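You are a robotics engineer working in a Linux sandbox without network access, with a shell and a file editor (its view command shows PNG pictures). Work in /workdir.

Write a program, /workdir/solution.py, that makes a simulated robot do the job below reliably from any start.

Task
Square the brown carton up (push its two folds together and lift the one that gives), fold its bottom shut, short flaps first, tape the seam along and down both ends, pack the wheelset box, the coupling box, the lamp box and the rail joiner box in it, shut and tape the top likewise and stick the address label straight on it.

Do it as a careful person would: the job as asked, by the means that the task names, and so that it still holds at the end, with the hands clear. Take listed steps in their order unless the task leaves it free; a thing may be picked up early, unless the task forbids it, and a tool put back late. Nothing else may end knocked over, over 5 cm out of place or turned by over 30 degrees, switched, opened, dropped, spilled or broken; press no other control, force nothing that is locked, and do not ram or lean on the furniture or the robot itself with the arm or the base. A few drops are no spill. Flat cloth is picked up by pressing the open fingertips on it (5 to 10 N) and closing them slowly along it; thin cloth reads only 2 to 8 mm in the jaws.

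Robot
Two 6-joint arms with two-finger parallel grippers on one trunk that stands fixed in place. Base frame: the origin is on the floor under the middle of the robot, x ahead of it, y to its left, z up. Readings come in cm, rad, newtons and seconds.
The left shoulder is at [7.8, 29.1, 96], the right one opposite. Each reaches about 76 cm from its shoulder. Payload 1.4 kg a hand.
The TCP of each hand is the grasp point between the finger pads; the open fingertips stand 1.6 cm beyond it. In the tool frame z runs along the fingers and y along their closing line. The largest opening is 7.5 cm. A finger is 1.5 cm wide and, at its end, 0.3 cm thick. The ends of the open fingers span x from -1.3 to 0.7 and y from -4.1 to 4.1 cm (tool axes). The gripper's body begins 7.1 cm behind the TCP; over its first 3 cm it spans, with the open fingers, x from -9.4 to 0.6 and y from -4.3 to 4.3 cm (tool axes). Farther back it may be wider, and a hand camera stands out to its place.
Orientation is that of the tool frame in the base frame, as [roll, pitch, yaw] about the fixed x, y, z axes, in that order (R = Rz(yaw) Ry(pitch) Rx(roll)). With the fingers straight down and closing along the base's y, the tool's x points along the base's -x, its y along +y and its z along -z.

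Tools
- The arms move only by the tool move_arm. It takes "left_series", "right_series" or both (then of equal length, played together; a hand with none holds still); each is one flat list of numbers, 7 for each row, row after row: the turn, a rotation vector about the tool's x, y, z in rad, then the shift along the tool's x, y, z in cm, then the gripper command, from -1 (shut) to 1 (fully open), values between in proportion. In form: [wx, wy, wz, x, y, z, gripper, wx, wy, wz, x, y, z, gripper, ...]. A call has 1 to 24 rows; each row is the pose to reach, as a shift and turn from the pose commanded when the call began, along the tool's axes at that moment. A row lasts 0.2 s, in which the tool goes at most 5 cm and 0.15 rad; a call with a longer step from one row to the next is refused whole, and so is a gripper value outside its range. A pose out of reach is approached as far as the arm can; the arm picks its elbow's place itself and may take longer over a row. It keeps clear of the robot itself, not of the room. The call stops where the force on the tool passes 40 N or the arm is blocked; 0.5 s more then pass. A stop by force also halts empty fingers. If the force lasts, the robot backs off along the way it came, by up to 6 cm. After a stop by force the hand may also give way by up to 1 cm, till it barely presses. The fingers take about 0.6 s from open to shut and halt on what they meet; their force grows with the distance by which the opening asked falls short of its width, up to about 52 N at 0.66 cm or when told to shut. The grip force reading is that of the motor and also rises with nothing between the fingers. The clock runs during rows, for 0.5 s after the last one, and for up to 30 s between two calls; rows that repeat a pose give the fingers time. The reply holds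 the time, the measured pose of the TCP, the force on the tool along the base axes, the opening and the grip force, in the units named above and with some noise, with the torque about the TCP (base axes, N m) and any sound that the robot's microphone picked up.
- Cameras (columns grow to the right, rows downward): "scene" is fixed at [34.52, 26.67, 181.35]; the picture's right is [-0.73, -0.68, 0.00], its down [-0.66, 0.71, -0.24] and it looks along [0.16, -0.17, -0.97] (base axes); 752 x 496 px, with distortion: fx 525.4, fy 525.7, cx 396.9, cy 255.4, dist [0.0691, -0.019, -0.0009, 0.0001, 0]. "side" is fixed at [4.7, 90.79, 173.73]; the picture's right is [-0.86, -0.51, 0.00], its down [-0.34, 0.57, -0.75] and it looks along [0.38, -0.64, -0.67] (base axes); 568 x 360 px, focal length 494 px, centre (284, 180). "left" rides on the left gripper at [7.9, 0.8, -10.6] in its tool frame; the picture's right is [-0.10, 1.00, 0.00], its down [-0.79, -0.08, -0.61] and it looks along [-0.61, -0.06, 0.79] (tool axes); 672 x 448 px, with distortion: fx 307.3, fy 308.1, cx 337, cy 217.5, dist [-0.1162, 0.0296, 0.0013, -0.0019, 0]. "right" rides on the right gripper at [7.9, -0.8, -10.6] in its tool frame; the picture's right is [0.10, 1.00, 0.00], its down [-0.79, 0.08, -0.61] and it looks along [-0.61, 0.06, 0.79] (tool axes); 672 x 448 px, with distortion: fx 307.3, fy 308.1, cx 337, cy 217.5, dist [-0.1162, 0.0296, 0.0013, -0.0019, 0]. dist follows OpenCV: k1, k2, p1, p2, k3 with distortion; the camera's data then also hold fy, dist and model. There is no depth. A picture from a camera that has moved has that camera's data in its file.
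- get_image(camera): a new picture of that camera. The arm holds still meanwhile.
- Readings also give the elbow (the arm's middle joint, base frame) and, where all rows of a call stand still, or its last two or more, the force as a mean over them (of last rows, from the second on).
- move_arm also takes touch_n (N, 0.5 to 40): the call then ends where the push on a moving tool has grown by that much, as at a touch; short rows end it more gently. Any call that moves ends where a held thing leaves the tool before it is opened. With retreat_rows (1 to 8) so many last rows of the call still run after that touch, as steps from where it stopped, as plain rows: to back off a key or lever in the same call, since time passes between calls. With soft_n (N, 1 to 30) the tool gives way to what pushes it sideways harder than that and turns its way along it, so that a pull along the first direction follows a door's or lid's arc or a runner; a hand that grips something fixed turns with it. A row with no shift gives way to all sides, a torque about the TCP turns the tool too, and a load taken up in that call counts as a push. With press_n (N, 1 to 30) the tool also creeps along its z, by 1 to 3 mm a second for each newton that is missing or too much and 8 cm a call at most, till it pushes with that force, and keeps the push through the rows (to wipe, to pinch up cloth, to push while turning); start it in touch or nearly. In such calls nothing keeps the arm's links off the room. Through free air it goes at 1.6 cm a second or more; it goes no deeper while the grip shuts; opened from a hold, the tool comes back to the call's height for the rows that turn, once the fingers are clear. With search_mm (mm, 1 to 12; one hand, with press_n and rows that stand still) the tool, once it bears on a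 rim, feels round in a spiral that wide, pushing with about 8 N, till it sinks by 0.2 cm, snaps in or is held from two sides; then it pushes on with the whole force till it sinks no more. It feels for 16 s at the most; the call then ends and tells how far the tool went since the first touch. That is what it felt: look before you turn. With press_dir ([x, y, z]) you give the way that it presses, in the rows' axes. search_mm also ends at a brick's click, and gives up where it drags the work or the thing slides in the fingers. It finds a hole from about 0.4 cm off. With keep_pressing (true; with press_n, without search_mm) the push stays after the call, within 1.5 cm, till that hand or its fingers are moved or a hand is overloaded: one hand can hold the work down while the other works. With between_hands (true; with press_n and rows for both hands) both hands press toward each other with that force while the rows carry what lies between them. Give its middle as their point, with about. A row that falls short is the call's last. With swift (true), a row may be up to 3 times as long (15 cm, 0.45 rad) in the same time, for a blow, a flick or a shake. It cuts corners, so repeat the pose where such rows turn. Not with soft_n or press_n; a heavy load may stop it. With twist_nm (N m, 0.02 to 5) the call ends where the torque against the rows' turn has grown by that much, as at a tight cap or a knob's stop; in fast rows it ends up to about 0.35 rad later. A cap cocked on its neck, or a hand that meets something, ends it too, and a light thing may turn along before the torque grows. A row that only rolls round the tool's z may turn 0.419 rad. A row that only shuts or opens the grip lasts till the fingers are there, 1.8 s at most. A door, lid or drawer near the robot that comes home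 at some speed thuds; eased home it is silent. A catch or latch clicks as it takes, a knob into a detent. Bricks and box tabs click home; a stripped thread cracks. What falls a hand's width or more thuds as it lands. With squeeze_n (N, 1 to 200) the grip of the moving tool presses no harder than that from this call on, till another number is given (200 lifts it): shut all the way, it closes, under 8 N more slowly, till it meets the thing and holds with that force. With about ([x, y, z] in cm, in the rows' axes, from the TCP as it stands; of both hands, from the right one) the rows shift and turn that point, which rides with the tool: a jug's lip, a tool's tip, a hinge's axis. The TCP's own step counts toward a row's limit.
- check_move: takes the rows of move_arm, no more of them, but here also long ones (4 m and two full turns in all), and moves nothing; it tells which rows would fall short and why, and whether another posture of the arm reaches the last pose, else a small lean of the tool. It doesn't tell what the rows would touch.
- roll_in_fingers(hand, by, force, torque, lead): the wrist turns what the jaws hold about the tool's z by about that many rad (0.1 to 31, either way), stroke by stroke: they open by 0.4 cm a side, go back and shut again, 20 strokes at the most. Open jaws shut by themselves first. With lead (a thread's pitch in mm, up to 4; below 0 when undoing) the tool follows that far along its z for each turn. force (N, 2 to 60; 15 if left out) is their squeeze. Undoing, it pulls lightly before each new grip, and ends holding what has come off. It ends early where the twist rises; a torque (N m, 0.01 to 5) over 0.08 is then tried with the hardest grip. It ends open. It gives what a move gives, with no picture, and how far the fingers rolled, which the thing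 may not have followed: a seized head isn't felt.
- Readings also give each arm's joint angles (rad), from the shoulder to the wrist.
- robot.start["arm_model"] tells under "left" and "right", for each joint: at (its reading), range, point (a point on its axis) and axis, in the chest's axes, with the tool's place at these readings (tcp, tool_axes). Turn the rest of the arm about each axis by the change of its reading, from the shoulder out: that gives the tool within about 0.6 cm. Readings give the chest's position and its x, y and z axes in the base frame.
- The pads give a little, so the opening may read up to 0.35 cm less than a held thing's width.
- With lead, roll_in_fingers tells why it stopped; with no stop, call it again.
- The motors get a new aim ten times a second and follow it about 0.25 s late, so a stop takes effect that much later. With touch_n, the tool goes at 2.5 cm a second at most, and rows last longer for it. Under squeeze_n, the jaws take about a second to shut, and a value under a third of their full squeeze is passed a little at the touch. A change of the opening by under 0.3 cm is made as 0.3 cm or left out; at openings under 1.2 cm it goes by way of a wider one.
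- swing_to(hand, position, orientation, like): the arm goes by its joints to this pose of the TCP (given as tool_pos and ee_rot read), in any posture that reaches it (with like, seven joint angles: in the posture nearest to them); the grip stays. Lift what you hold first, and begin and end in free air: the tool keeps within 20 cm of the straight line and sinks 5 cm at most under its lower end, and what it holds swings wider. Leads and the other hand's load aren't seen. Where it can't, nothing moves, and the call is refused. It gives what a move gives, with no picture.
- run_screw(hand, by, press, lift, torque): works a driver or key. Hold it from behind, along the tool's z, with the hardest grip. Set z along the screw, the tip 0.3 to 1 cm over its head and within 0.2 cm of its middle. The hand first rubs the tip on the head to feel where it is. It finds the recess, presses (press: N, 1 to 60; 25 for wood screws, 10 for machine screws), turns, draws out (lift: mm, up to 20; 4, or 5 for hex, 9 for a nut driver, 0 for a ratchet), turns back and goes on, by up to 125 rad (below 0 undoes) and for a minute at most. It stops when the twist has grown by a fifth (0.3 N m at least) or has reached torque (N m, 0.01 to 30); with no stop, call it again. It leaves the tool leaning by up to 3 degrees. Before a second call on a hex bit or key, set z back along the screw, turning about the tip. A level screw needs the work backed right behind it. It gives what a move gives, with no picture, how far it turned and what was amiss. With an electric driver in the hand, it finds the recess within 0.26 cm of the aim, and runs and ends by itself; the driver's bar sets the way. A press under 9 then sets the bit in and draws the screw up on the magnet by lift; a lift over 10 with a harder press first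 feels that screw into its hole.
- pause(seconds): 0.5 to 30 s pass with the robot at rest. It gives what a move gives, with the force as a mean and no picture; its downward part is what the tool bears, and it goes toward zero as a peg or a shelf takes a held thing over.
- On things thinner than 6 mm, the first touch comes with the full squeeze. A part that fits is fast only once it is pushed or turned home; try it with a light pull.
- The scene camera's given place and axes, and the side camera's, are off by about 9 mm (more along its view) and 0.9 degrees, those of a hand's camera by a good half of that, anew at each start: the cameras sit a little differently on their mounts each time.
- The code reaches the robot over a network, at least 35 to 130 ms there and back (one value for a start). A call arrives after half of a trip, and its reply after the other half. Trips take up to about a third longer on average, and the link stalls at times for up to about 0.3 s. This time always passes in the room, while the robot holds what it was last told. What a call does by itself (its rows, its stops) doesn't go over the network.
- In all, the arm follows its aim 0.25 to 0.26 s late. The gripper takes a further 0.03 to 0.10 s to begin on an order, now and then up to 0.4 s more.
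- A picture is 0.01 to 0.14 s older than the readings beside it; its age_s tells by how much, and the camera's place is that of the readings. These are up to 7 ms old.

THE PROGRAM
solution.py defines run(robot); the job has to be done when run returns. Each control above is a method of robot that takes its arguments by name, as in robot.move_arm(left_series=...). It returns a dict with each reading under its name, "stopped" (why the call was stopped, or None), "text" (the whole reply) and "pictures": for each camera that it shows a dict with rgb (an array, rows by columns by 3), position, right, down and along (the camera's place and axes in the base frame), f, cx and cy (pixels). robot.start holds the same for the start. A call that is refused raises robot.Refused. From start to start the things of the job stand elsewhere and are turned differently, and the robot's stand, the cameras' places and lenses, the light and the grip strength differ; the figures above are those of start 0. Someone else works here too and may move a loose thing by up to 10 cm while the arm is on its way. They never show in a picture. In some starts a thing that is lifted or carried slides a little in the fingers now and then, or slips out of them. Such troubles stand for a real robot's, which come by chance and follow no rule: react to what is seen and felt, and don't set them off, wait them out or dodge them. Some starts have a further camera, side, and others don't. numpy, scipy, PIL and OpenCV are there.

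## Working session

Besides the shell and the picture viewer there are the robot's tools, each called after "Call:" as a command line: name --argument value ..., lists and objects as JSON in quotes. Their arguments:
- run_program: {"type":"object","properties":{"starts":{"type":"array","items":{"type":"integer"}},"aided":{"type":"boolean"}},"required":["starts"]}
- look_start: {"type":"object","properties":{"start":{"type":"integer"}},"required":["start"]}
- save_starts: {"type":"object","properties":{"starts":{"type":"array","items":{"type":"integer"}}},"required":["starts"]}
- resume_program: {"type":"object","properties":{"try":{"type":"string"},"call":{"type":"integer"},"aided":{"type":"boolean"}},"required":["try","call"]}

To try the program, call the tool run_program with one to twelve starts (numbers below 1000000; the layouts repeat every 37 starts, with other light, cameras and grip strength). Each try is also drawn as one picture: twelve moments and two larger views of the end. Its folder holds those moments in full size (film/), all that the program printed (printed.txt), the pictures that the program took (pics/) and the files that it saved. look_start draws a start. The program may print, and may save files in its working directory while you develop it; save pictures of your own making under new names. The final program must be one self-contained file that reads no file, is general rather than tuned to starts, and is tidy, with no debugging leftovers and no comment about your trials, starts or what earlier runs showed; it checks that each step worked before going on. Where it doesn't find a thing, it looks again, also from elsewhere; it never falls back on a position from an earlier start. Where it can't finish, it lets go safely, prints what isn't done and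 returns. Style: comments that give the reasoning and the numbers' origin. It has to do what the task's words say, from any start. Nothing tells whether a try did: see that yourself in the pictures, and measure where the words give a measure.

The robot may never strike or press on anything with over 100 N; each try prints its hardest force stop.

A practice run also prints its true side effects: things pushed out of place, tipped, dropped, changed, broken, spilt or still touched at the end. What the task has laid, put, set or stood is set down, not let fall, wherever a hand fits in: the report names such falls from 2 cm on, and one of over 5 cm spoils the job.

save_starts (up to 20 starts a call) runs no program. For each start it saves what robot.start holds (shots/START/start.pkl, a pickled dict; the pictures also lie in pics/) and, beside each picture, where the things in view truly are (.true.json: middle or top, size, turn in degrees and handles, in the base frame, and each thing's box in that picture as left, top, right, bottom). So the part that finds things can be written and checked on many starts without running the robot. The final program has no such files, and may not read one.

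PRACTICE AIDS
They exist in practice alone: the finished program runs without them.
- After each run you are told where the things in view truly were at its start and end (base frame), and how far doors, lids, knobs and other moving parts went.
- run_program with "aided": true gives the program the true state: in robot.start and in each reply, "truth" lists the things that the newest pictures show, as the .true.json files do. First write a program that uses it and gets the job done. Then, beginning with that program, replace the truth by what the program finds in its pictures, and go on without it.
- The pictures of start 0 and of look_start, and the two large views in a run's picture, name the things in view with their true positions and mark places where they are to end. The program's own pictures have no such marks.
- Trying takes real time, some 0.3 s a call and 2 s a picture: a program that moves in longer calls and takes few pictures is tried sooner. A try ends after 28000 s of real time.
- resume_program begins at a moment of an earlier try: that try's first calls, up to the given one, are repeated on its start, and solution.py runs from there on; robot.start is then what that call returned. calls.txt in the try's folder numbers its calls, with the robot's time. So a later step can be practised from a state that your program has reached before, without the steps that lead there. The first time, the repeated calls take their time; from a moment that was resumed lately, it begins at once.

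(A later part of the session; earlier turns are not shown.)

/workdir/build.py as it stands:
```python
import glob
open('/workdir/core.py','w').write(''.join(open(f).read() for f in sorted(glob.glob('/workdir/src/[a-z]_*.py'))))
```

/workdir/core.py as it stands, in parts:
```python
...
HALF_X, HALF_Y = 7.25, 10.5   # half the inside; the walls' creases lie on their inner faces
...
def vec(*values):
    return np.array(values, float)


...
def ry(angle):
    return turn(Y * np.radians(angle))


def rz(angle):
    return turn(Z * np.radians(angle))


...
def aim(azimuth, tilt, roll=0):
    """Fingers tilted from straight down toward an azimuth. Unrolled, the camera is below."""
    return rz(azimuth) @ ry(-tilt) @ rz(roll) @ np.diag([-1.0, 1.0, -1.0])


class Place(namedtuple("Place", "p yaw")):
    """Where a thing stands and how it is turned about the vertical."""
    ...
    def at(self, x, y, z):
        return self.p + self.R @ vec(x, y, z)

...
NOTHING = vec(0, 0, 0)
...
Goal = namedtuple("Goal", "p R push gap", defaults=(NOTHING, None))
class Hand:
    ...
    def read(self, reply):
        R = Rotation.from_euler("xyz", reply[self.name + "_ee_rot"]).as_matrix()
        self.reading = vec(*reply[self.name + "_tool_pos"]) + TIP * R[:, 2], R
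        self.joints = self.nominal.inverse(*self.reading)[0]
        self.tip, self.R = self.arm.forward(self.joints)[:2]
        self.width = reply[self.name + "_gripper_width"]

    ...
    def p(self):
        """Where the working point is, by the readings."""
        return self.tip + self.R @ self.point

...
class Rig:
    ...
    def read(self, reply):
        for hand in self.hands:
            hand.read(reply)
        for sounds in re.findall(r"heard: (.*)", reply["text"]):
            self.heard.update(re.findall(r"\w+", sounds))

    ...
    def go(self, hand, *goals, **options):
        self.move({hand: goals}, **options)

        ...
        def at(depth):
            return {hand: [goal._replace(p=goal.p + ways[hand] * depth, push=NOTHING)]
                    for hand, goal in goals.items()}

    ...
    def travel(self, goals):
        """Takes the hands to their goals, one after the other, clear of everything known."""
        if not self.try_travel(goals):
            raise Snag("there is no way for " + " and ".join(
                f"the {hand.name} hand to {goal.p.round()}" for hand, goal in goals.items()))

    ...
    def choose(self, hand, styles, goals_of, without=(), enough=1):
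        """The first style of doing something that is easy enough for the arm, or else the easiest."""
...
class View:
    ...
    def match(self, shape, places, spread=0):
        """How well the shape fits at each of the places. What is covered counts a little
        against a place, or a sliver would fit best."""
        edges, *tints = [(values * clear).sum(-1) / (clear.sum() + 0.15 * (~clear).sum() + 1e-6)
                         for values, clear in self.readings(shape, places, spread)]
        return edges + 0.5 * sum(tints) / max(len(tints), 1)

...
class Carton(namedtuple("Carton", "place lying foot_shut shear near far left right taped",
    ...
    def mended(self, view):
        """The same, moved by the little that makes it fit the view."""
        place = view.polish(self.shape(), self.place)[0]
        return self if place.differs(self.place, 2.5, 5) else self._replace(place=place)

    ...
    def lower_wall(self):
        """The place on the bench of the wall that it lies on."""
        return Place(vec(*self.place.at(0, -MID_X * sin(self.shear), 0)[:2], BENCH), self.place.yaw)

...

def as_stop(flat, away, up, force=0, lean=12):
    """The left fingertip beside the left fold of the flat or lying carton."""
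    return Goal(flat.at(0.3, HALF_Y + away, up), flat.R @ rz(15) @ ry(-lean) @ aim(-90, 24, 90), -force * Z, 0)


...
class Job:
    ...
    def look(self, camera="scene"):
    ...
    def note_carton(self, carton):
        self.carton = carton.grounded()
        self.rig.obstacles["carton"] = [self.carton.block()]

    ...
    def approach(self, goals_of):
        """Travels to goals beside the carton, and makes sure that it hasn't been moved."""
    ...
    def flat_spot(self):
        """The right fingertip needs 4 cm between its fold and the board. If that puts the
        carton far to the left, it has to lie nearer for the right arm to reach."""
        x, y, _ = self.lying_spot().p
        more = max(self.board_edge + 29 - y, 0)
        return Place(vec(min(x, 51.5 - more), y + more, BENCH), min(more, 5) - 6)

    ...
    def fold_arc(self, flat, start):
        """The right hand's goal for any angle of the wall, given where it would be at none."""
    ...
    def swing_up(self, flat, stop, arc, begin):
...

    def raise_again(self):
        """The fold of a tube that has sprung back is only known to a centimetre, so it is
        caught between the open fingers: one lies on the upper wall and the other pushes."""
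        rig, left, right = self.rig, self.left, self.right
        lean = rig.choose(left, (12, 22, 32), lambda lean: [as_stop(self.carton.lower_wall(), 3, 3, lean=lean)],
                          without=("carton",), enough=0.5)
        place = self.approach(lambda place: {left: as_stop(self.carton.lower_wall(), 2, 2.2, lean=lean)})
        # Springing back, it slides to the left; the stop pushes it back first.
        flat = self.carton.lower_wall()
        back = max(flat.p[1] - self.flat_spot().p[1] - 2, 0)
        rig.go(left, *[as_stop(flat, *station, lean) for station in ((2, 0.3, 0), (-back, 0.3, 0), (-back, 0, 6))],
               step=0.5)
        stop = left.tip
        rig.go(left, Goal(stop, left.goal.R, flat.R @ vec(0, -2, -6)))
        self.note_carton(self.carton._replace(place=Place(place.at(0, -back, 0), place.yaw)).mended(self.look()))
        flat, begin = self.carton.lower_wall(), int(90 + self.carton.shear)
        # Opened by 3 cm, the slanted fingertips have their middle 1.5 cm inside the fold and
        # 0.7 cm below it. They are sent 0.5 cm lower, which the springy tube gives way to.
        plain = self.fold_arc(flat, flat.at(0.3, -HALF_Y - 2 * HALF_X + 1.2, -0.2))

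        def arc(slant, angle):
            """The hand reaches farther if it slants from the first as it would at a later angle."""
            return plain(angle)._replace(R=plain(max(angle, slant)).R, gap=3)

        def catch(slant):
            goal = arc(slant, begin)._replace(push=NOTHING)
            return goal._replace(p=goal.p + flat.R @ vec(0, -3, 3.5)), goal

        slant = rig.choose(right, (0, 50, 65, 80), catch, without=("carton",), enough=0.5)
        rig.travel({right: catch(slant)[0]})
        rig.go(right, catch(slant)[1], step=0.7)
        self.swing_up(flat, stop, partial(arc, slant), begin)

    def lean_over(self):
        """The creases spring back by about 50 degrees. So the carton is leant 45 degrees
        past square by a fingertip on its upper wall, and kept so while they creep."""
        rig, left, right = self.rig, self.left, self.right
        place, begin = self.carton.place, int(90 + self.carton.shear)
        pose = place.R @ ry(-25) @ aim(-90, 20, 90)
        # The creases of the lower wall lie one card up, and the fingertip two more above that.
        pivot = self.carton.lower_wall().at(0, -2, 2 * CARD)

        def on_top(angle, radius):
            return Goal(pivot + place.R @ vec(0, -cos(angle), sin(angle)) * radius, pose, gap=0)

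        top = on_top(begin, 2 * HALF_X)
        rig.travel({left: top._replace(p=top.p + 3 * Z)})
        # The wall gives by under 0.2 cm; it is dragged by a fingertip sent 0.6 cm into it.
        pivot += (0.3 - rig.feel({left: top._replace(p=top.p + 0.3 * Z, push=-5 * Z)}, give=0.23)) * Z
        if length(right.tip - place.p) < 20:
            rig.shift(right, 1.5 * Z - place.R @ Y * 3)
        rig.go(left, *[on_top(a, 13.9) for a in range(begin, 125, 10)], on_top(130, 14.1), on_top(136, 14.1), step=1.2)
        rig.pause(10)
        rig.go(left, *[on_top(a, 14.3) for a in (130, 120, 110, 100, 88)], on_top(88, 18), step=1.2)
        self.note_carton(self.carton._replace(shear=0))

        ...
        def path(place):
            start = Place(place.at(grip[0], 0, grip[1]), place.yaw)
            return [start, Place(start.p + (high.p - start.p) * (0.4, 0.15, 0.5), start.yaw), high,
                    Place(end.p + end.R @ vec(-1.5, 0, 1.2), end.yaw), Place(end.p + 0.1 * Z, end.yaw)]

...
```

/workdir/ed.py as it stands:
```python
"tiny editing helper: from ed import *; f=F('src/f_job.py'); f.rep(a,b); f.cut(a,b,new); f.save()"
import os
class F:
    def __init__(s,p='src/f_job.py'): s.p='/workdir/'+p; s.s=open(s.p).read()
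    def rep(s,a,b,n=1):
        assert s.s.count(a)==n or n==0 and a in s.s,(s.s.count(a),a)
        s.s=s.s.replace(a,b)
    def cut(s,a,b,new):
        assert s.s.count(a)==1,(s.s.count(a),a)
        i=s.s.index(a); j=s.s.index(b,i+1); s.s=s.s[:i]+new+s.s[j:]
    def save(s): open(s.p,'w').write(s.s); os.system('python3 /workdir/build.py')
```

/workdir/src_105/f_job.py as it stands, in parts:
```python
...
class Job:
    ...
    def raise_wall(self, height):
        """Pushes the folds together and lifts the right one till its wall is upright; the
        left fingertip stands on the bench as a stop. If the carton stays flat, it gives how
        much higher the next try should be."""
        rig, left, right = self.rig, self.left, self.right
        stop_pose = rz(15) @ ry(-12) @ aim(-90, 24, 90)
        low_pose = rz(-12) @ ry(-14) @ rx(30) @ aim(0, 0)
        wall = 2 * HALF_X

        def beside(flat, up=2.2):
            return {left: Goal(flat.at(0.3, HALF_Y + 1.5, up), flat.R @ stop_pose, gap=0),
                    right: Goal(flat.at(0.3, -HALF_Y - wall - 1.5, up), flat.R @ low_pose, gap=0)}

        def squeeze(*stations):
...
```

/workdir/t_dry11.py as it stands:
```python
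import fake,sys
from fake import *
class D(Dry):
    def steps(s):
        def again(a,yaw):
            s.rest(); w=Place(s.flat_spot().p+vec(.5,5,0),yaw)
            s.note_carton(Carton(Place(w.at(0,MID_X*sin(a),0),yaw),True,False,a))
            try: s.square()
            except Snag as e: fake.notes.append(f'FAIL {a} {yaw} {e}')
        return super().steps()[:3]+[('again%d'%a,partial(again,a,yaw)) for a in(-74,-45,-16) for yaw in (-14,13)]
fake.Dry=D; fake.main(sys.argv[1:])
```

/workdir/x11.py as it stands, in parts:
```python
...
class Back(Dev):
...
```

```bash
cd /workdir; python3 - <<'E'
from ed import *
f=F()
f.rep('''def as_stop(flat, away, up, force=0, lean=12):''','''def as_stop(flat, away, up, force=0):''')
f.rep('''ry(-lean) @ aim(-90, 24, 90)''','''ry(-12) @ aim(-90, 24, 90)''')
f.cut('''    def raise_again(self):''','''    def lean_over(self):''','''    def raise_again(self):
        """The fold of a tube that has sprung back is only known to a centimetre, so it is
        caught between the open fingers: one lies on the upper wall and the other pushes."""
        rig, left, right = self.rig, self.left, self.right

        def stop_at(twist, *station):
            goal = as_stop(self.carton.lower_wall(), *station)
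            return goal._replace(R=twist @ goal.R)

        # Springing back, it slides to the left and may turn, so the hands' poses are suited
        # to where it is, and the stop pushes it back first.
        twist = rig.choose(left, [rz(-a) @ ry(-b) for a in (0, 15, 30) for b in (0, 10, 20, -10)],
                           lambda twist: [stop_at(twist, 2, up) for up in (0, 3)], without=("carton",), enough=0.5)
        place = self.approach(lambda place: {left: stop_at(twist, 2, 2.2)})
        back = max(self.carton.lower_wall().p[1] - self.flat_spot().p[1] - 2, 0)
        rig.go(left, stop_at(twist, 2, 0.3), stop_at(twist, -back, 0.3), stop_at(twist, -back, 0, 6), step=0.5)
        stop = left.tip
        rig.go(left, Goal(stop, left.goal.R, place.R @ vec(0, -2, -6)))
        self.note_carton(self.carton._replace(place=Place(place.at(0, -back, 0), place.yaw)).mended(self.look()))
        flat, begin = self.carton.lower_wall(), int(90 + self.carton.shear)
        # Opened by 3 cm, the slanted fingertips have their middle 1.5 cm inside the fold and
        # 0.7 cm below it. They are sent 0.5 cm lower, which the springy tube gives way to.
        plain = self.fold_arc(flat, flat.at(0.3, -HALF_Y - 2 * HALF_X + 1.2, -0.2))

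        def arc(twist, angle):
            return plain(angle)._replace(R=twist @ plain(angle).R, gap=3)

        def catch(twist):
            goal = arc(twist, begin)._replace(push=NOTHING)
            return goal._replace(p=goal.p + flat.R @ vec(0, -3, 3.5)), goal

        twist = rig.choose(right, [rz(-a) @ ry(-b) for b in (0, 10) for a in (0, 10, 20)],
                           lambda twist: [*catch(twist), arc(twist, 90)], without=("carton",), enough=0.5)
        rig.travel({right: catch(twist)[0]})
        rig.go(right, catch(twist)[1], step=0.7)
        self.swing_up(flat, stop, partial(arc, twist), begin)

''')
f.save()
E
(python3 t_dry11.py 0 3 7 > d0.txt 2>&1 &  python3 t_dry11.py 10 20 36 > d1.txt 2>&1; wait); cat d0.txt d1.txt | sed 's/fold_arc:r ease [-0-9.]*([^)]*)//g' | cut -c1-900
```

```text
0 calls 139 rows 1515 17s raise_again:l ease -0.7(0:gun#-30) raise_again:l ease -1.1(0:gun#-72)  raise_again:l ease -0.7(0:gun#-30) raise_again:l ease -1.1(0:gun#-72)  raise_again:l ease -0.7(0:gun#-30) raise_again:l ease -1.1(0:gun#-72) 
3 calls 92 rows 976 18s raise_again:l ease -0.7(0:gun#-30) FAIL -74 -14 there is no way for the left hand to [52. 48. 82.] raise_again:l ease -1.1(0:gun#-72)  raise_again:l ease -0.7(0:gun#-30) FAIL -45 -14 there is no way for the left hand to [52. 48. 82.] raise_again:l ease -1.1(0:gun#-72)  raise_again:l ease -0.7(0:gun#-30) FAIL -16 -14 there is no way for the left hand to [52. 48. 82.] raise_again:l ease -1.1(0:gun#-72) 
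7 calls 138 rows 1436 14s raise_again:l ease -0.2(1:D) [3](-0.01, 'l', 'D', 'try_travel')  raise_again:l ease -0.2(1:D) [5](-0.01, 'l', 'D', 'try_travel')  raise_again:l ease -0.2(1:D) [7](-0.01, 'l', 'D', 'try_travel') 
10 calls 138 rows 1475 18s raise_again:l ease -0.7(0:gun#-30) raise_again:l ease -1.1(0:gun#-72)  raise_again:l ease -0.7(0:gun#-30) raise_again:l ease -1.1(0:gun#-72)  raise_again:l ease -0.7(0:gun#-30) raise_again:l ease -1.1(0:gun#-72) 
20 calls 138 rows 1452 15s raise_again:l ease 0.0(0:gun#-30)  raise_again:l ease 0.0(0:gun#-30)  raise_again:l ease 0.0(0:gun#-30) 
36 calls 138 rows 1454 17s raise_again:l ease -0.7(0:gun#-30) raise_again:l ease -0.3(1:D)  [4](-0.03, 'l', 'D', 'swing_up') raise_again:l ease -0.7(0:gun#-30) raise_again:l ease -0.3(1:D)  [6](-0.04, 'l', 'D', 'try_travel') raise_again:l ease -0.7(0:gun#-30) raise_again:l ease -0.3(1:D)  [8](-0.03, 'l', 'D', 'swing_up')
```

```bash
cd /workdir; cat > solution.py <<'E'
import sys; sys.path.insert(0,'/workdir')
import dev, x11
def run(robot):
    k=int(abs(robot.start['pictures']['scene']['position'][0])*1000)%3
    x11.Back.modes=(['now','flat'],['flat'],['wait','now'])[k]; print(x11.Back.modes)
    dev.go(robot,x11.Back,until=4)
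E
```

```text
(no output)
```

Call:
run_program --starts '[0,20,33]' --aided true

```text
start 0: the program ran to its end; ended at 337 s after 148 calls; force stops 0; side effects: none; picture: runs/111_start0/film.png
truly, at the start (base frame, cm): brown carton middle [48.3, 27.5, 80.2], turned -67.0 degrees; wheelset box middle [51.1, -7.7, 83.1], turned -2.0 degrees; brown carton inside top [44.7, 25.9, 87.6], turned -67.0 degrees; coupling box middle [50.7, -17.1, 82.6], turned 0.0 degrees; lamp box middle [61.4, -8.1, 82.8], turned -4.0 degrees; rail joiner box middle [60.8, -17.4, 82.7], turned -4.0 degrees; address label middle [73.0, -13.2, 88.9], turned -92.0 degrees; brown carton front bottom flap middle [40.8, 24.2, 80.2], turned to 0.0 degrees (shut 90.0, open 0.0); brown carton left bottom flap middle [39.8, 27.3, 80.8], turned to 0.0 degrees (shut 90.0, open 0.0); brown carton back bottom flap middle [46.5, 10.9, 81.1], turned to 0.0 degrees (shut 90.0, open 0.0); spares board middle [62.0, -12.9, 80.7], turned -92.0 degrees; brown carton right bottom flap middle [48.2, 8.1, 80.4], turned to -0.0 degrees (shut 90.0, open 0.0); brown carton left wall middle [47.0, 30.5, 80.8], turned to 2.0 degrees (shut 90.0, open 0.0); brown carton back wall middle [54.1, 14.2, 81.1], turned to 178.0 degrees (shut 90.0, open 0.0); brown carton right wall middle [55.4, 11.2, 80.4], turned to 2.0 degrees (shut 90.0, open 0.0); brown carton left top flap middle [54.3, 33.6, 80.8], turned to 0.0 degrees (shut 90.0, open 0.0)
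truly, at the end (base frame, cm): brown carton middle [52.7, 32.3, 80.2], turned -96.0 degrees; wheelset box middle [51.1, -7.8, 83.1], turned -2.0 degrees; brown carton inside top [48.8, 32.7, 87.6], turned -96.0 degrees; coupling box middle [50.7, -17.1, 82.6], turned 0.0 degrees; lamp box middle [61.4, -8.1, 82.8], turned -4.0 degrees; rail joiner box middle [60.8, -17.4, 82.7], turned -4.0 degrees; address label middle [73.0, -13.2, 88.9], turned -92.0 degrees; red tape gun middle [46.2, 58.8, 82.9], turned 97.0 degrees; brown carton left bottom flap middle [45.5, 38.6, 85.6], turned to 0.0 degrees (shut 90.0, open 0.0); brown carton left wall middle [53.3, 37.8, 85.6], turned to 44.9 degrees (shut 90.0, open 0.0); brown carton front bottom flap middle [44.5, 33.1, 80.2], turned to 0.1 degrees (shut 90.0, open 0.0); brown carton back bottom flap middle [43.5, 22.9, 90.8], turned to 0.0 degrees (shut 90.0, open 0.0); brown carton left top flap middle [61.1, 37.0, 85.6], turned to 0.0 degrees (shut 90.0, open 0.0); brown carton back wall middle [51.7, 22.1, 90.8], turned to 135.1 degrees (shut 90.0, open 0.0); brown carton right bottom flap middle [43.3, 17.4, 85.3], turned to 0.0 degrees (shut 90.0, open 0.0)
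truly, parts that move: brown carton front bottom flap turns from 90 (shut) to 0 (open) degrees: 0 at the start, 0 to 0.1 on the way, 0.1 at the end; brown carton left bottom flap turns from 90 (shut) to 0 (open) degrees: 0 at the start, 0 to 0 on the way, 0 at the end; brown carton back bottom flap turns from 90 (shut) to 0 (open) degrees: 0 at the start, 0 to 0 on the way, 0 at the end; brown carton right bottom flap turns from 90 (shut) to 0 (open) degrees: -0 at the start, -0 to 0.1 on the way, 0 at the end; brown carton left wall turns from 90 (shut) to 0 (open) degrees: 2 at the start, 2 to 94.8 on the way, 44.9 at the end; brown carton back wall turns from 90 (shut) to 0 (open) degrees: 178 at the start, 85.2 to 178 on the way, 135.1 at the end; brown carton right wall turns from 90 (shut) to 0 (open) degrees: 2 at the start, 2 to 94.8 on the way, 44.9 at the end; brown carton left top flap turns from 90 (shut) to 0 (open) degrees: 0 at the start, 0 to 0 on the way, 0 at the end
['wait', 'now']
[2] ## seen 89 [52.2 24.  85.4] -8 s-45 n0 f0 l0 r0 true [51.9 24.  85.5] -7 s-45 n0 f0 l0 rnan
[2] the carton doesn't stay square.
[2] ## seen 95 [52.2 24.  85.5] -7 s-44 n0 f0 l0 r0 true [51.9 24.  85.5] -7 s-45 n0 f0 l0 rnan
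[2] ## raised 105 [52.6 29.2 87.6] -7 s5 n0 f0 l0 r0 thought [52.7 28.5 87.6] -7 s0 n0 f0 l0 r0 Fr [0.3, -0.4, 14.0]
[2] ## seen 110 [52.5 27.2 85.4] -6 s-45 n0 f0 l0 r0 true [52.2 27.2 85.5] -6 s-45 n0 f0 l0 r0
[2] the carton doesn't stay square.
[2] ## seen 116 [52.5 27.2 85.4] -6 s-45 n0 f0 l0 r0 true [52.2 27.2 85.5] -6 s-45 n0 f0 l0 r0
[2] there is no way for the left hand to [55. 45. 82.].
[2] ## seen 122 [52.5 27.2 85.4] -6 s-45 n0 f0 l0 r0 true [52.2 27.2 85.5] -6 s-45 n0 f0 l0 r0
[2] there is no way for the left hand to [55. 45. 82.].
[2] ## seen 128 [52.5 27.2 85.4] -6 s-45 n0 f0 l0 r0 true [52.2 27.2 85.5] -6 s-45 n0 f0 l0 r0
[2] there is no way for the left hand to [55. 45. 82.].
[2] ## seen 134 [52.5 27.2 85.4] -6 s-45 n0 f0 l0 r0 true [52.2 27.2 85.5] -6 s-45 n0 f0 l0 r0
[2] there is no way for the left hand to [55. 45. 82.].
[2] ## seen 140 [52.5 27.2 85.4] -6 s-45 n0 f0 l0 r0 true [52.2 27.2 85.5] -6 s-45 n0 f0 l0 r0
[2] FAILED at call 140 Snag('there is no way for the left hand to [55. 45. 82.]') ['attempt:1414']
[2] end call 148 t 337.2 real 319 s

start 20: the program ran to its end; ended at 393 s after 156 calls; force stops 0; side effects: none; picture: runs/111_start20/film.png
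truly, at the start (base frame, cm): brown carton middle [45.2, 13.0, 80.2], turned -92.0 degrees; wheelset box middle [46.0, -22.9, 83.1], turned -3.0 degrees; brown carton inside top [41.2, 13.1, 87.6], turned -92.0 degrees; coupling box middle [45.4, -32.3, 82.6], turned -1.0 degrees; lamp box middle [56.3, -23.4, 82.8], turned -5.0 degrees; rail joiner box middle [55.5, -32.8, 82.7], turned -5.0 degrees; address label middle [67.7, -28.8, 88.9], turned -93.0 degrees; brown carton left bottom flap middle [37.4, 16.5, 80.8], turned to 0.0 degrees (shut 90.0, open 0.0); brown carton front bottom flap middle [36.9, 13.3, 80.2], turned to 0.0 degrees (shut 90.0, open 0.0); brown carton left wall middle [45.3, 16.2, 80.8], turned to 2.0 degrees (shut 90.0, open 0.0); red tape gun middle [51.0, 36.2, 82.9], turned 4.0 degrees; brown carton left top flap middle [53.1, 16.0, 80.8], turned to 0.0 degrees (shut 90.0, open 0.0); brown carton front top flap middle [53.4, 12.7, 80.2], turned to 0.0 degrees (shut 90.0, open 0.0); brown carton back bottom flap middle [36.4, -1.2, 81.1], turned to 0.0 degrees (shut 90.0, open 0.0); brown carton back wall middle [44.6, -1.5, 81.1], turned to 178.0 degrees (shut 90.0, open 0.0); brown carton right bottom flap middle [36.7, -4.5, 80.4], turned to -0.0 degrees (shut 90.0, open 0.0)
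truly, at the end (base frame, cm): brown carton middle [53.1, 30.3, 80.2], turned -108.0 degrees; wheelset box middle [43.3, -21.4, 83.1], turned -5.0 degrees; brown carton inside top [49.4, 31.5, 87.6], turned -108.0 degrees; coupling box middle [45.4, -32.3, 82.6], turned -1.0 degrees; lamp box middle [56.3, -23.4, 82.8], turned -5.0 degrees; rail joiner box middle [55.5, -32.8, 82.7], turned -5.0 degrees; address label middle [67.7, -28.8, 88.9], turned -93.0 degrees; red tape gun middle [42.1, 59.0, 82.9], turned 97.0 degrees; brown carton left bottom flap middle [46.8, 36.1, 82.7], turned to 0.0 degrees (shut 90.0, open 0.0); brown carton front bottom flap middle [45.3, 32.8, 80.2], turned to 0.1 degrees (shut 90.0, open 0.0); brown carton left wall middle [54.2, 33.7, 82.7], turned to 17.1 degrees (shut 90.0, open 0.0); brown carton back bottom flap middle [41.0, 19.6, 84.8], turned to 0.0 degrees (shut 90.0, open 0.0); spares board middle [56.8, -28.2, 80.7], turned -93.0 degrees; brown carton right bottom flap middle [40.2, 16.1, 82.3], turned to 0.0 degrees (shut 90.0, open 0.0); brown carton left top flap middle [61.7, 31.3, 82.7], turned to 0.0 degrees (shut 90.0, open 0.0)
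truly, parts that move: brown carton left bottom flap turns from 90 (shut) to 0 (open) degrees: 0 at the start, 0 to 0 on the way, 0 at the end; brown carton front bottom flap turns from 90 (shut) to 0 (open) degrees: 0 at the start, 0 to 0.1 on the way, 0.1 at the end; brown carton left wall turns from 90 (shut) to 0 (open) degrees: 2 at the start, 2 to 89.5 on the way, 17.1 at the end; brown carton left top flap turns from 90 (shut) to 0 (open) degrees: 0 at the start, 0 to 0 on the way, 0 at the end; brown carton front top flap turns from 90 (shut) to 0 (open) degrees: 0 at the start, 0 to 0.3 on the way, 0.3 at the end; brown carton back bottom flap turns from 90 (shut) to 0 (open) degrees: 0 at the start, 0 to 0 on the way, 0 at the end; brown carton back wall turns from 90 (shut) to 0 (open) degrees: 178 at the start, 90.5 to 178 on the way, 162.9 at the end; brown carton right bottom flap turns from 90 (shut) to 0 (open) degrees: -0 at the start, -0 to -0 on the way, 0 at the end
['flat']
[2] ## seen 67 [50.6 17.6 84.4] -7 s-55 n0 f0 l0 r0 true [50.6 17.4 84.1] -6 s-58 n0 fnan l0 rnan
[2] ## seen 73 [50.1 16.2 82.1] -8 s-75 n0 f0 l0 r0 true [50.5 16.4 80.1] -6 s-86 n0 fnan l0 rnan
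[2] the carton doesn't stay square.
[2] ## seen 79 [50.1 16.3 82.1] -8 s-75 n0 f0 l0 r0 true [50.5 16.4 80.1] -6 s-86 n0 fnan l0 rnan
[2] ## raised 89 [50.8 21.6 85.1] -6 s-48 n0 f0 l0 r0 thought [51.1 21.8 87.6] -7 s0 n0 f0 l0 r0 Fr [-2.7, -9.3, 5.6]
[2] nothing was felt where it should be.
[2] ## seen 104 [51.5 23.3 83. ] -13 s-68 n0 f0 l0 r0 true [51.4 23.2 82.8] -13 s-72 n0 f0 l0 rnan
[2] ## raised 115 [50.6 22.2 85.6] -17 s-48 n0 f0 l0 r0 thought [51.3 22.5 87.6] -13 s0 n0 f0 l0 r0 Fr [-4.0, -10.5, 4.0]
[2] nothing was felt where it should be.
[2] ## seen 130 [51.2 23.7 82.7] -18 s-70 n0 f0 l0 r0 true [51.  23.6 82.5] -18 s-73 n0 f0 l0 r0
[2] there is no way for the left hand to [58. 42. 82.].
[2] ## seen 136 [51.2 23.7 82.7] -18 s-70 n0 f0 l0 r0 true [51.  23.6 82.5] -18 s-73 n0 f0 l0 r0
[2] there is no way for the left hand to [58. 42. 82.].
[2] ## seen 142 [51.2 23.7 82.7] -18 s-70 n0 f0 l0 r0 true [51.  23.6 82.5] -18 s-73 n0 f0 l0 r0
[2] there is no way for the left hand to [58. 42. 82.].
[2] ## seen 148 [51.2 23.7 82.7] -18 s-70 n0 f0 l0 r0 true [51.  23.6 82.5] -18 s-73 n0 f0 l0 r0
[2] FAILED at call 148 Snag('there is no way for the left hand to [58. 42. 82.]') ['attempt:1414']
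[2] end call 156 t 392.1 real 388 s

start 33: the program ran to its end; ended at 396 s after 145 calls; force stops 0; side effects: none; picture: runs/111_start33/film.png
truly, at the start (base frame, cm): brown carton middle [48.0, 25.5, 80.2], turned -90.0 degrees; wheelset box middle [45.0, -7.7, 83.1], turned 0.0 degrees; brown carton inside top [44.0, 25.5, 87.6], turned -90.0 degrees; coupling box middle [44.9, -17.1, 82.6], turned 2.0 degrees; lamp box middle [55.3, -7.7, 82.8], turned -2.0 degrees; rail joiner box middle [55.0, -17.1, 82.7], turned -2.0 degrees; address label middle [67.0, -12.5, 88.9], turned -90.0 degrees; brown carton front bottom flap middle [39.7, 25.5, 80.2], turned to 0.0 degrees (shut 90.0, open 0.0); brown carton left bottom flap middle [40.1, 28.8, 80.8], turned to 0.0 degrees (shut 90.0, open 0.0); spares board middle [56.0, -12.5, 80.7], turned -90.0 degrees; brown carton back bottom flap middle [39.7, 11.0, 81.1], turned to 0.0 degrees (shut 90.0, open 0.0); brown carton left wall middle [48.0, 28.8, 80.8], turned to 2.0 degrees (shut 90.0, open 0.0); brown carton right bottom flap middle [40.1, 7.7, 80.4], turned to -0.0 degrees (shut 90.0, open 0.0); brown carton back wall middle [48.0, 11.0, 81.1], turned to 178.0 degrees (shut 90.0, open 0.0); brown carton right wall middle [48.0, 7.7, 80.4], turned to 2.0 degrees (shut 90.0, open 0.0); brown carton left top flap middle [55.9, 28.8, 80.8], turned to 0.0 degrees (shut 90.0, open 0.0)
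truly, at the end (base frame, cm): brown carton middle [37.3, 14.8, 91.9], turned -96.0 degrees; wheelset box middle [45.0, -7.7, 83.1], turned 0.0 degrees; brown carton inside top [44.7, 14.1, 95.9], turned -96.0 degrees; coupling box middle [44.9, -17.1, 82.6], turned 2.0 degrees; lamp box middle [55.3, -7.7, 82.8], turned -2.0 degrees; rail joiner box middle [55.0, -17.1, 82.7], turned -2.0 degrees; address label middle [67.0, -12.5, 88.9], turned -90.0 degrees; red tape gun middle [42.4, 58.8, 82.9], turned 97.0 degrees; brown carton left bottom flap middle [45.8, 24.7, 99.8], turned to 0.2 degrees (shut 90.0, open 0.0); brown carton left wall middle [45.8, 24.7, 91.9], turned to 90.0 degrees (shut 90.0, open 0.0); brown carton left top flap middle [45.8, 24.7, 84.0], turned to 0.0 degrees (shut 90.0, open 0.0); brown carton front bottom flap middle [37.3, 14.8, 100.2], turned to 0.2 degrees (shut 90.0, open 0.0); brown carton front top flap middle [37.4, 14.8, 83.6], turned to 1.3 degrees (shut 90.0, open 0.0)
truly, parts that move: brown carton front bottom flap turns from 90 (shut) to 0 (open) degrees: 0 at the start, 0 to 0.3 on the way, 0.2 at the end; brown carton left bottom flap turns from 90 (shut) to 0 (open) degrees: 0 at the start, -0.3 to 2.4 on the way, 0.2 at the end; brown carton back bottom flap turns from 90 (shut) to 0 (open) degrees: 0 at the start, -0.3 to 0 on the way, -0.3 at the end; brown carton left wall turns from 90 (shut) to 0 (open) degrees: 2 at the start, 2 to 135 on the way, 90 at the end; brown carton right bottom flap turns from 90 (shut) to 0 (open) degrees: -0 at the start, -0.7 to 0.4 on the way, -0.2 at the end; brown carton back wall turns from 90 (shut) to 0 (open) degrees: 178 at the start, 45 to 178 on the way, 90 at the end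; brown carton right wall turns from 90 (shut) to 0 (open) degrees: 2 at the start, 2 to 135 on the way, 90 at the end; brown carton left top flap turns from 90 (shut) to 0 (open) degrees: 0 at the start, 0 to 0 on the way, 0 at the end
['now', 'flat']
[2] ## seen 67 [50.6 26.  84.4] -7 s-55 n0 f0 l0 r0 true [50.5 25.4 84.5] -8 s-56 n0 f0 l0 r0
[2] the carton doesn't stay square.
[2] ## seen 73 [50.6 26.  84.4] -7 s-55 n0 f0 l0 r0 true [50.5 25.4 84.5] -8 s-56 n0 f0 l0 r0
[2] ## raised 83 [51.  28.6 87.6] -6 s6 n0 f0 l0 r0 thought [51.  28.  87.6] -6 s0 n0 f0 l0 r0 Fr [0.4, -0.8, 12.8]
[2] ## seen 88 [50.8 26.9 84.9] -4 s-50 n0 f0 l0 r0 true [50.7 26.3 84.9] -5 s-51 n0 f0 l0 r0
[2] ## seen 94 [50.9 25.4 82.1] -4 s-75 n0 f0 l0 r0 true [50.5 24.8 81.7] -5 s-80 n0 f0 l0 rnan
[2] the carton doesn't stay square.
[2] ## seen 100 [50.9 25.3 82.1] -4 s-75 n0 f0 l0 r0 true [50.5 24.8 81.7] -5 s-80 n0 f0 l0 rnan
[2] ## raised 110 [51.3 29.  87.6] -1 s6 n0 f0 l0 r0 thought [50.7 28.6 87.6] -4 s0 n0 f0 l0 r0 Fr [0.2, -0.5, 13.7]
[2] ## seen 124 [52.  28.8 87.6] -0 s0 n0 f0 l0 r0 true [51.9 28.7 87.6] -1 s1 n0 f0 l1 r0
[3] ## seen 145 [44.6 14.3 91.8] -6 s0 n0 f0 l0 r0 true [44.7 14.1 91.9] -6 s0 n0 fnan l0 rnan
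[3] end call 145 t 396.4 real 402 s
```

```bash
cd /workdir; ls; wc -l src/*.py core.py solution.py; head -30 solution.py
```

```text
__pycache__
aik.py
blind.cnt
build.py
ck
ckl.py
core.py
core_old.py
crop.py
d0.txt
d1.txt
dev.py
dry0.txt
dry1.txt
e.py
e1.py
e2.py
ed.py
fake.py
fitk.py
geo.py
gt.pkl
kin.py
last.sh
layouts.pkl
lib.py
model.pkl
mont.py
p1.py
p2.py
p3.py
p4.py
p5.py
pics
plan.py
r1.py
reach1.py
reach2.py
reach3.py
reach4.py
reach5.py
runs
s1.py
s2.py
s3.py
s4.py
s5.py
s6.py
shots
solution.py
solution_dev.py
src
src_083
src_092
src_098
src_102
src_105
src_bak_ctx7
start0
states
steps.py
t1.py
t_1006.py
t_1006b.py
t_1006c.py
t_ba.py
t_ba2.py
t_ba3.py
t_bar.py
t_bc.py
t_blind.py
t_body.py
t_body2.py
t_bs.py
t_bs2.py
t_bx.py
t_cal.py
t_cal2.py
t_cal3.py
t_cf.py
t_cf2.py
t_cf3.py
t_cf4.py
t_col.py
t_db.py
t_dbg.py
t_depth.py
t_dist.py
t_draw.py
t_dry11.py
t_end.py
t_end2.py
t_far.py
t_feel.py
t_feel2.py
t_fetch.py
t_fetch2.py
t_find.py
t_fl.py
t_flat.py
t_geo5.py
t_go.py
t_go2.py
t_go3.py
t_gt.py
t_gt2.py
t_hand.py
t_hv.py
t_lab.py
t_lab2.py
t_lay.py
t_lim.py
t_map.py
t_mem.py
t_mid.py
t_mv.py
t_ov.py
t_park.py
t_path.py
t_pb.py
t_pk.py
t_pk2.py
t_pose.py
t_pose2.py
t_pose3.py
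t_r1.py
t_rect.py
t_rev.py
t_rf.py
t_rf2.py
t_rf3.py
t_rip.py
t_rip2.py
t_rol.py
t_scan.py
t_seq.py
t_sf.py
t_sh.py
t_sh2.py
t_show.py
t_side.py
t_slip.py
t_snap.py
t_sp.py
t_static.py
t_su.py
t_tab.py
t_w.py
t_x.py
tab.py
tab2.py
tab3.py
tab4.py
tops.py
tr.py
util.py
v
vis.py
x1.py
x10.py
x11.py
x2.py
x3.py
x4.py
x5.py
x6.py
x7.py
x8.py
x9.py
   144 src/a_base.py
   174 src/b_arm.py
   285 src/c_rig.py
   433 src/d_vision.py
   121 src/e_calib.py
   150 src/e_gun.py
  1498 src/f_job.py
  2805 core.py
     6 solution.py
  5616 total
import sys; sys.path.insert(0,'/workdir')
import dev, x11
def run(robot):
    k=int(abs(robot.start['pictures']['scene']['position'][0])*1000)%3
    x11.Back.modes=(['now','flat'],['flat'],['wait','now'])[k]; print(x11.Back.modes)
    dev.go(robot,x11.Back,until=4)
```

```bash
cd /workdir; diff -r src_105 src | head -400
```

```text
diff -r src_105/c_rig.py src/c_rig.py
199c199
<     def feel(self, goals, before=1.0, beyond=2.0, stride=0.4):
---
>     def feel(self, goals, before=1.0, beyond=2.0, stride=0.4, give=np.inf):
203a204
>         If the push then takes it on by more than give, only a joint had stuck.
221,222c222,223
<                 offset = reached() + lag
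<                 self.move({hand: [goal._replace(p=goal.p + ways[hand] * offset)]
---
>                 halt = reached()
>                 self.move({hand: [goal._replace(p=goal.p + ways[hand] * (halt + lag))]
224c225,226
<                 return offset
---
>                 if reached() - halt < give:
>                     return halt + lag
diff -r src_105/d_vision.py src/d_vision.py
398a399,408
>     def lower_wall(self):
>         """The place on the bench of the wall that it lies on."""
>         return Place(vec(*self.place.at(0, -MID_X * sin(self.shear), 0)[:2], BENCH), self.place.yaw)
> 
>     def sprung_back(self):
>         """How the open tube may have sunk toward flat, in steps that a fit can bridge."""
>         wall = self.lower_wall()
>         return [self._replace(shear=a, place=Place(wall.at(0, MID_X * sin(a), 0), wall.yaw)).grounded()
>                 for a in range(-20, -75, -10)]
> 
diff -r src_105/f_job.py src/f_job.py
31a32,37
> def as_stop(flat, away, up, force=0):
>     """The left fingertip beside the left fold of the flat or lying carton."""
>     return Goal(flat.at(0.3, HALF_Y + away, up), flat.R @ rz(15) @ ry(-12) @ aim(-90, 24, 90), -force * Z, 0)
> 
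> 
> LIFTING_POSE = rz(-12) @ ry(-14) @ rx(30) @ aim(0, 0)   # of the right hand at the right fold
252a259,262
>         def best(view, guesses):
>             return max((guess.fit(view, unknown) for guess in guesses),
>                        key=lambda fit: view.evidence(fit[0].shape(), fit[0].place))
> 
255,256c265,269
<             carton, score = max((guess.fit(view, unknown) for guess in (self.carton, *self.attitudes)),
<                                 key=lambda fit: view.evidence(fit[0].shape(), fit[0].place))
---
>             carton, score = best(view, (self.carton, *self.attitudes))
>             # A true fit of the lying tube scores 0.45 or so. One that has sunk back can be
>             # mistaken for a square one beside it, at a score of under 0.4.
>             if self.carton.lying and not self.carton.foot_shut and score < 0.42:
>                 carton, score = best(view, (carton, *self.carton.sprung_back()))
616a630,631
>         elif self.carton.shear < -15:   # farther back, a fingertip on top would only press it down
>             self.raise_again()
642,643d656
<         stop_pose = rz(15) @ ry(-12) @ aim(-90, 24, 90)
<         low_pose = rz(-12) @ ry(-14) @ rx(30) @ aim(0, 0)
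647,648c660,661
<             return {left: Goal(flat.at(0.3, HALF_Y + 1.5, up), flat.R @ stop_pose, gap=0),
<                     right: Goal(flat.at(0.3, -HALF_Y - wall - 1.5, up), flat.R @ low_pose, gap=0)}
---
>             return {left: as_stop(flat, 1.5, up),
>                     right: Goal(flat.at(0.3, -HALF_Y - wall - 1.5, up), flat.R @ LIFTING_POSE, gap=0)}
653c666
<                       right: [Goal(start + up * Z, flat.R @ low_pose, force * along) for up, force in stations]},
---
>                       right: [Goal(start + up * Z, flat.R @ LIFTING_POSE, force * along) for up, force in stations]},
657,663d669
<         def arc(angle, high_pose):
<             # The creases push back with 8 N at first and 4 N at last. Only a harder push,
<             # aimed toward the other fold, keeps the lower wall on the bench.
<             push = rx(-0.7 * angle) @ Y * np.interp(angle, (35, 70), (12, 7))
<             return Goal(start - 0.5 * Z + (along * (1 - cos(angle)) + Z * sin(angle)) * wall,
<                         flat.R @ blend(low_pose, high_pose, (angle - 20) / 60), flat.R @ push)
< 
681,683c687,688
<         high_pose = rig.choose(right, [rz(5) @ ry(-a) @ rx(b) @ aim(0, 0) for a, b in ((32, 32), (38, 37), (44, 42))],
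<                                lambda pose: [arc(a, pose) for a in (50, 90)], without=("flat carton",))
<         rig.go(right, arc(20, high_pose), arc(35, high_pose), step=1)
---
>         arc = self.fold_arc(flat, start)
>         rig.go(right, arc(20), arc(35), step=1)
688c693
<             rig.go(right, arc(15, high_pose), Goal(start, flat.R @ low_pose, along * 2), step=1)
---
>             rig.go(right, arc(15), Goal(start, flat.R @ LIFTING_POSE, along * 2), step=1)
690,694d694
<         # The stop has to make way for the left wall. Friction on the bench takes over.
<         bear = flat.R @ vec(0, 2, -11)
<         rig.go(right, *[arc(a, high_pose) for a in range(45, 80, 10)], arc(82, high_pose)._replace(push=bear), step=1.2)
<         rig.go(left, Goal(stop + 0.5 * Z + along, left.goal.R), Goal(stop + 3 * Z + 4 * along, left.goal.R))
<         rig.go(right, arc(90, high_pose)._replace(push=bear), step=1.2)
696c696
<         self.note_carton(Carton(Place(start + along * (wall + HALF_Y + 0.3) - flat.R @ X * 0.3, flat.yaw), True, False))
---
>         self.swing_up(Place(start + along * (wall + HALF_Y + 0.3) - flat.R @ X * 0.3, flat.yaw), stop, arc, 45)
698a699,757
>     def fold_arc(self, flat, start):
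>         """The right hand's goal for any angle of the wall, given where it would be at none."""
>         def arc(high_pose, angle):
>             # The creases push back with 8 N at first and 4 N at last. Only a harder push,
>             # aimed toward the other fold, keeps the lower wall on the bench.
>             push = rx(-0.7 * angle) @ Y * np.interp(angle, (35, 70), (12, 7))
>             return Goal(start - 0.5 * Z + flat.R @ vec(0, 1 - cos(angle), sin(angle)) * 2 * HALF_X,
>                         flat.R @ blend(LIFTING_POSE, high_pose, (angle - 20) / 60), flat.R @ push)
> 
>         poses = [rz(5) @ ry(-a) @ rx(b) @ aim(0, 0) for a, b in ((32, 32), (38, 37), (44, 42))]
>         return partial(arc, self.rig.choose(self.right, poses, lambda pose: [arc(pose, a) for a in (50, 90)],
>                                             without=("flat carton", "carton")))
> 
>     def swing_up(self, flat, stop, arc, begin):
>         rig, left, right = self.rig, self.left, self.right
>         self.note_carton(Carton(flat, True, False))
>         # The stop has to make way for the left wall. Friction on the bench takes over.
>         bear, along = flat.R @ vec(0, 2, -11), flat.R @ Y
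>         rig.go(right, *[arc(a) for a in range(begin, 80, 10)], arc(82)._replace(push=bear), step=1.2)
>         rig.go(left, Goal(stop + 0.5 * Z + along, left.goal.R), Goal(stop + 3 * Z + 4 * along, left.goal.R))
>         rig.go(right, arc(90)._replace(push=bear), step=1.2)
> 
>     def raise_again(self):
>         """The fold of a tube that has sprung back is only known to a centimetre, so it is
>         caught between the open fingers: one lies on the upper wall and the other pushes."""
>         rig, left, right = self.rig, self.left, self.right
> 
>         def stop_at(twist, *station):
>             goal = as_stop(self.carton.lower_wall(), *station)
>             return goal._replace(R=twist @ goal.R)
> 
>         # Springing back, it slides to the left and may turn, so the hands' poses are suited
>         # to where it is, and the stop pushes it back first.
>         twist = rig.choose(left, [rz(-a) @ ry(-b) for a in (0, 15, 30) for b in (0, 10, 20, -10)],
>                            lambda twist: [stop_at(twist, 2, up) for up in (0, 3)], without=("carton",), enough=0.5)
>         place = self.approach(lambda place: {left: stop_at(twist, 2, 2.2)})
>         back = max(self.carton.lower_wall().p[1] - self.flat_spot().p[1] - 2, 0)
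>         rig.go(left, stop_at(twist, 2, 0.3), stop_at(twist, -back, 0.3), stop_at(twist, -back, 0, 6), step=0.5)
>         stop = left.tip
>         rig.go(left, Goal(stop, left.goal.R, place.R @ vec(0, -2, -6)))
>         self.note_carton(self.carton._replace(place=Place(place.at(0, -back, 0), place.yaw)).mended(self.look()))
>         flat, begin = self.carton.lower_wall(), int(90 + self.carton.shear)
>         # Opened by 3 cm, the slanted fingertips have their middle 1.5 cm inside the fold and
>         # 0.7 cm below it. They are sent 0.5 cm lower, which the springy tube gives way to.
>         plain = self.fold_arc(flat, flat.at(0.3, -HALF_Y - 2 * HALF_X + 1.2, -0.2))
> 
>         def arc(twist, angle):
>             return plain(angle)._replace(R=twist @ plain(angle).R, gap=3)
> 
>         def catch(twist):
>             goal = arc(twist, begin)._replace(push=NOTHING)
>             return goal._replace(p=goal.p + flat.R @ vec(0, -3, 3.5)), goal
> 
>         twist = rig.choose(right, [rz(-a) @ ry(-b) for b in (0, 10) for a in (0, 10, 20)],
>                            lambda twist: [*catch(twist), arc(twist, 90)], without=("carton",), enough=0.5)
>         rig.travel({right: catch(twist)[0]})
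>         rig.go(right, catch(twist)[1], step=0.7)
>         self.swing_up(flat, stop, partial(arc, twist), begin)
> 
706c765
<         pivot = vec(*place.at(0, -2 - HALF_X * sin(self.carton.shear), 0)[:2], BENCH + 2 * CARD)
---
>         pivot = self.carton.lower_wall().at(0, -2, 2 * CARD)
713c772,773
<         pivot += (0.3 - rig.feel({left: top._replace(p=top.p + 0.3 * Z, push=-5 * Z)})) * Z
---
>         # The wall gives by under 0.2 cm; it is dragged by a fingertip sent 0.6 cm into it.
>         pivot += (0.3 - rig.feel({left: top._replace(p=top.p + 0.3 * Z, push=-5 * Z)}, give=0.23)) * Z
780c840
<         half = END - rig.feel(pinch(axes[0], END, force), before=0.9, beyond=1.3, stride=0.3)
---
>         half = END - rig.feel(pinch(axes[0], END, force), before=0.9, beyond=1.3, stride=0.3, give=0.4)
```

```bash
cd /workdir; python3 build.py; cp core.py solution.py; rm -rf src_112; cp -r src src_112; python3 -c "
import ast;src=open('solution.py').read();ast.parse(src);print(len(src.splitlines()))
import re
print([l for l in src.splitlines() if re.match(r'\s*(import|from) ',l)])
print([l for l in src.splitlines() if 'open(' in l or 'truth' in l])"; python3 -m pyflakes solution.py 2>/dev/null | head
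```

```text
2805
['import copy', 'import re', 'from collections import Counter, namedtuple', 'from functools import partial', 'from itertools import chain, permutations, product', 'import cv2', 'import numpy as np', 'from scipy.spatial.transform import Rotation', "        from the side, with their straight edges along the feeder's lip; the carton is then"]
[]
```

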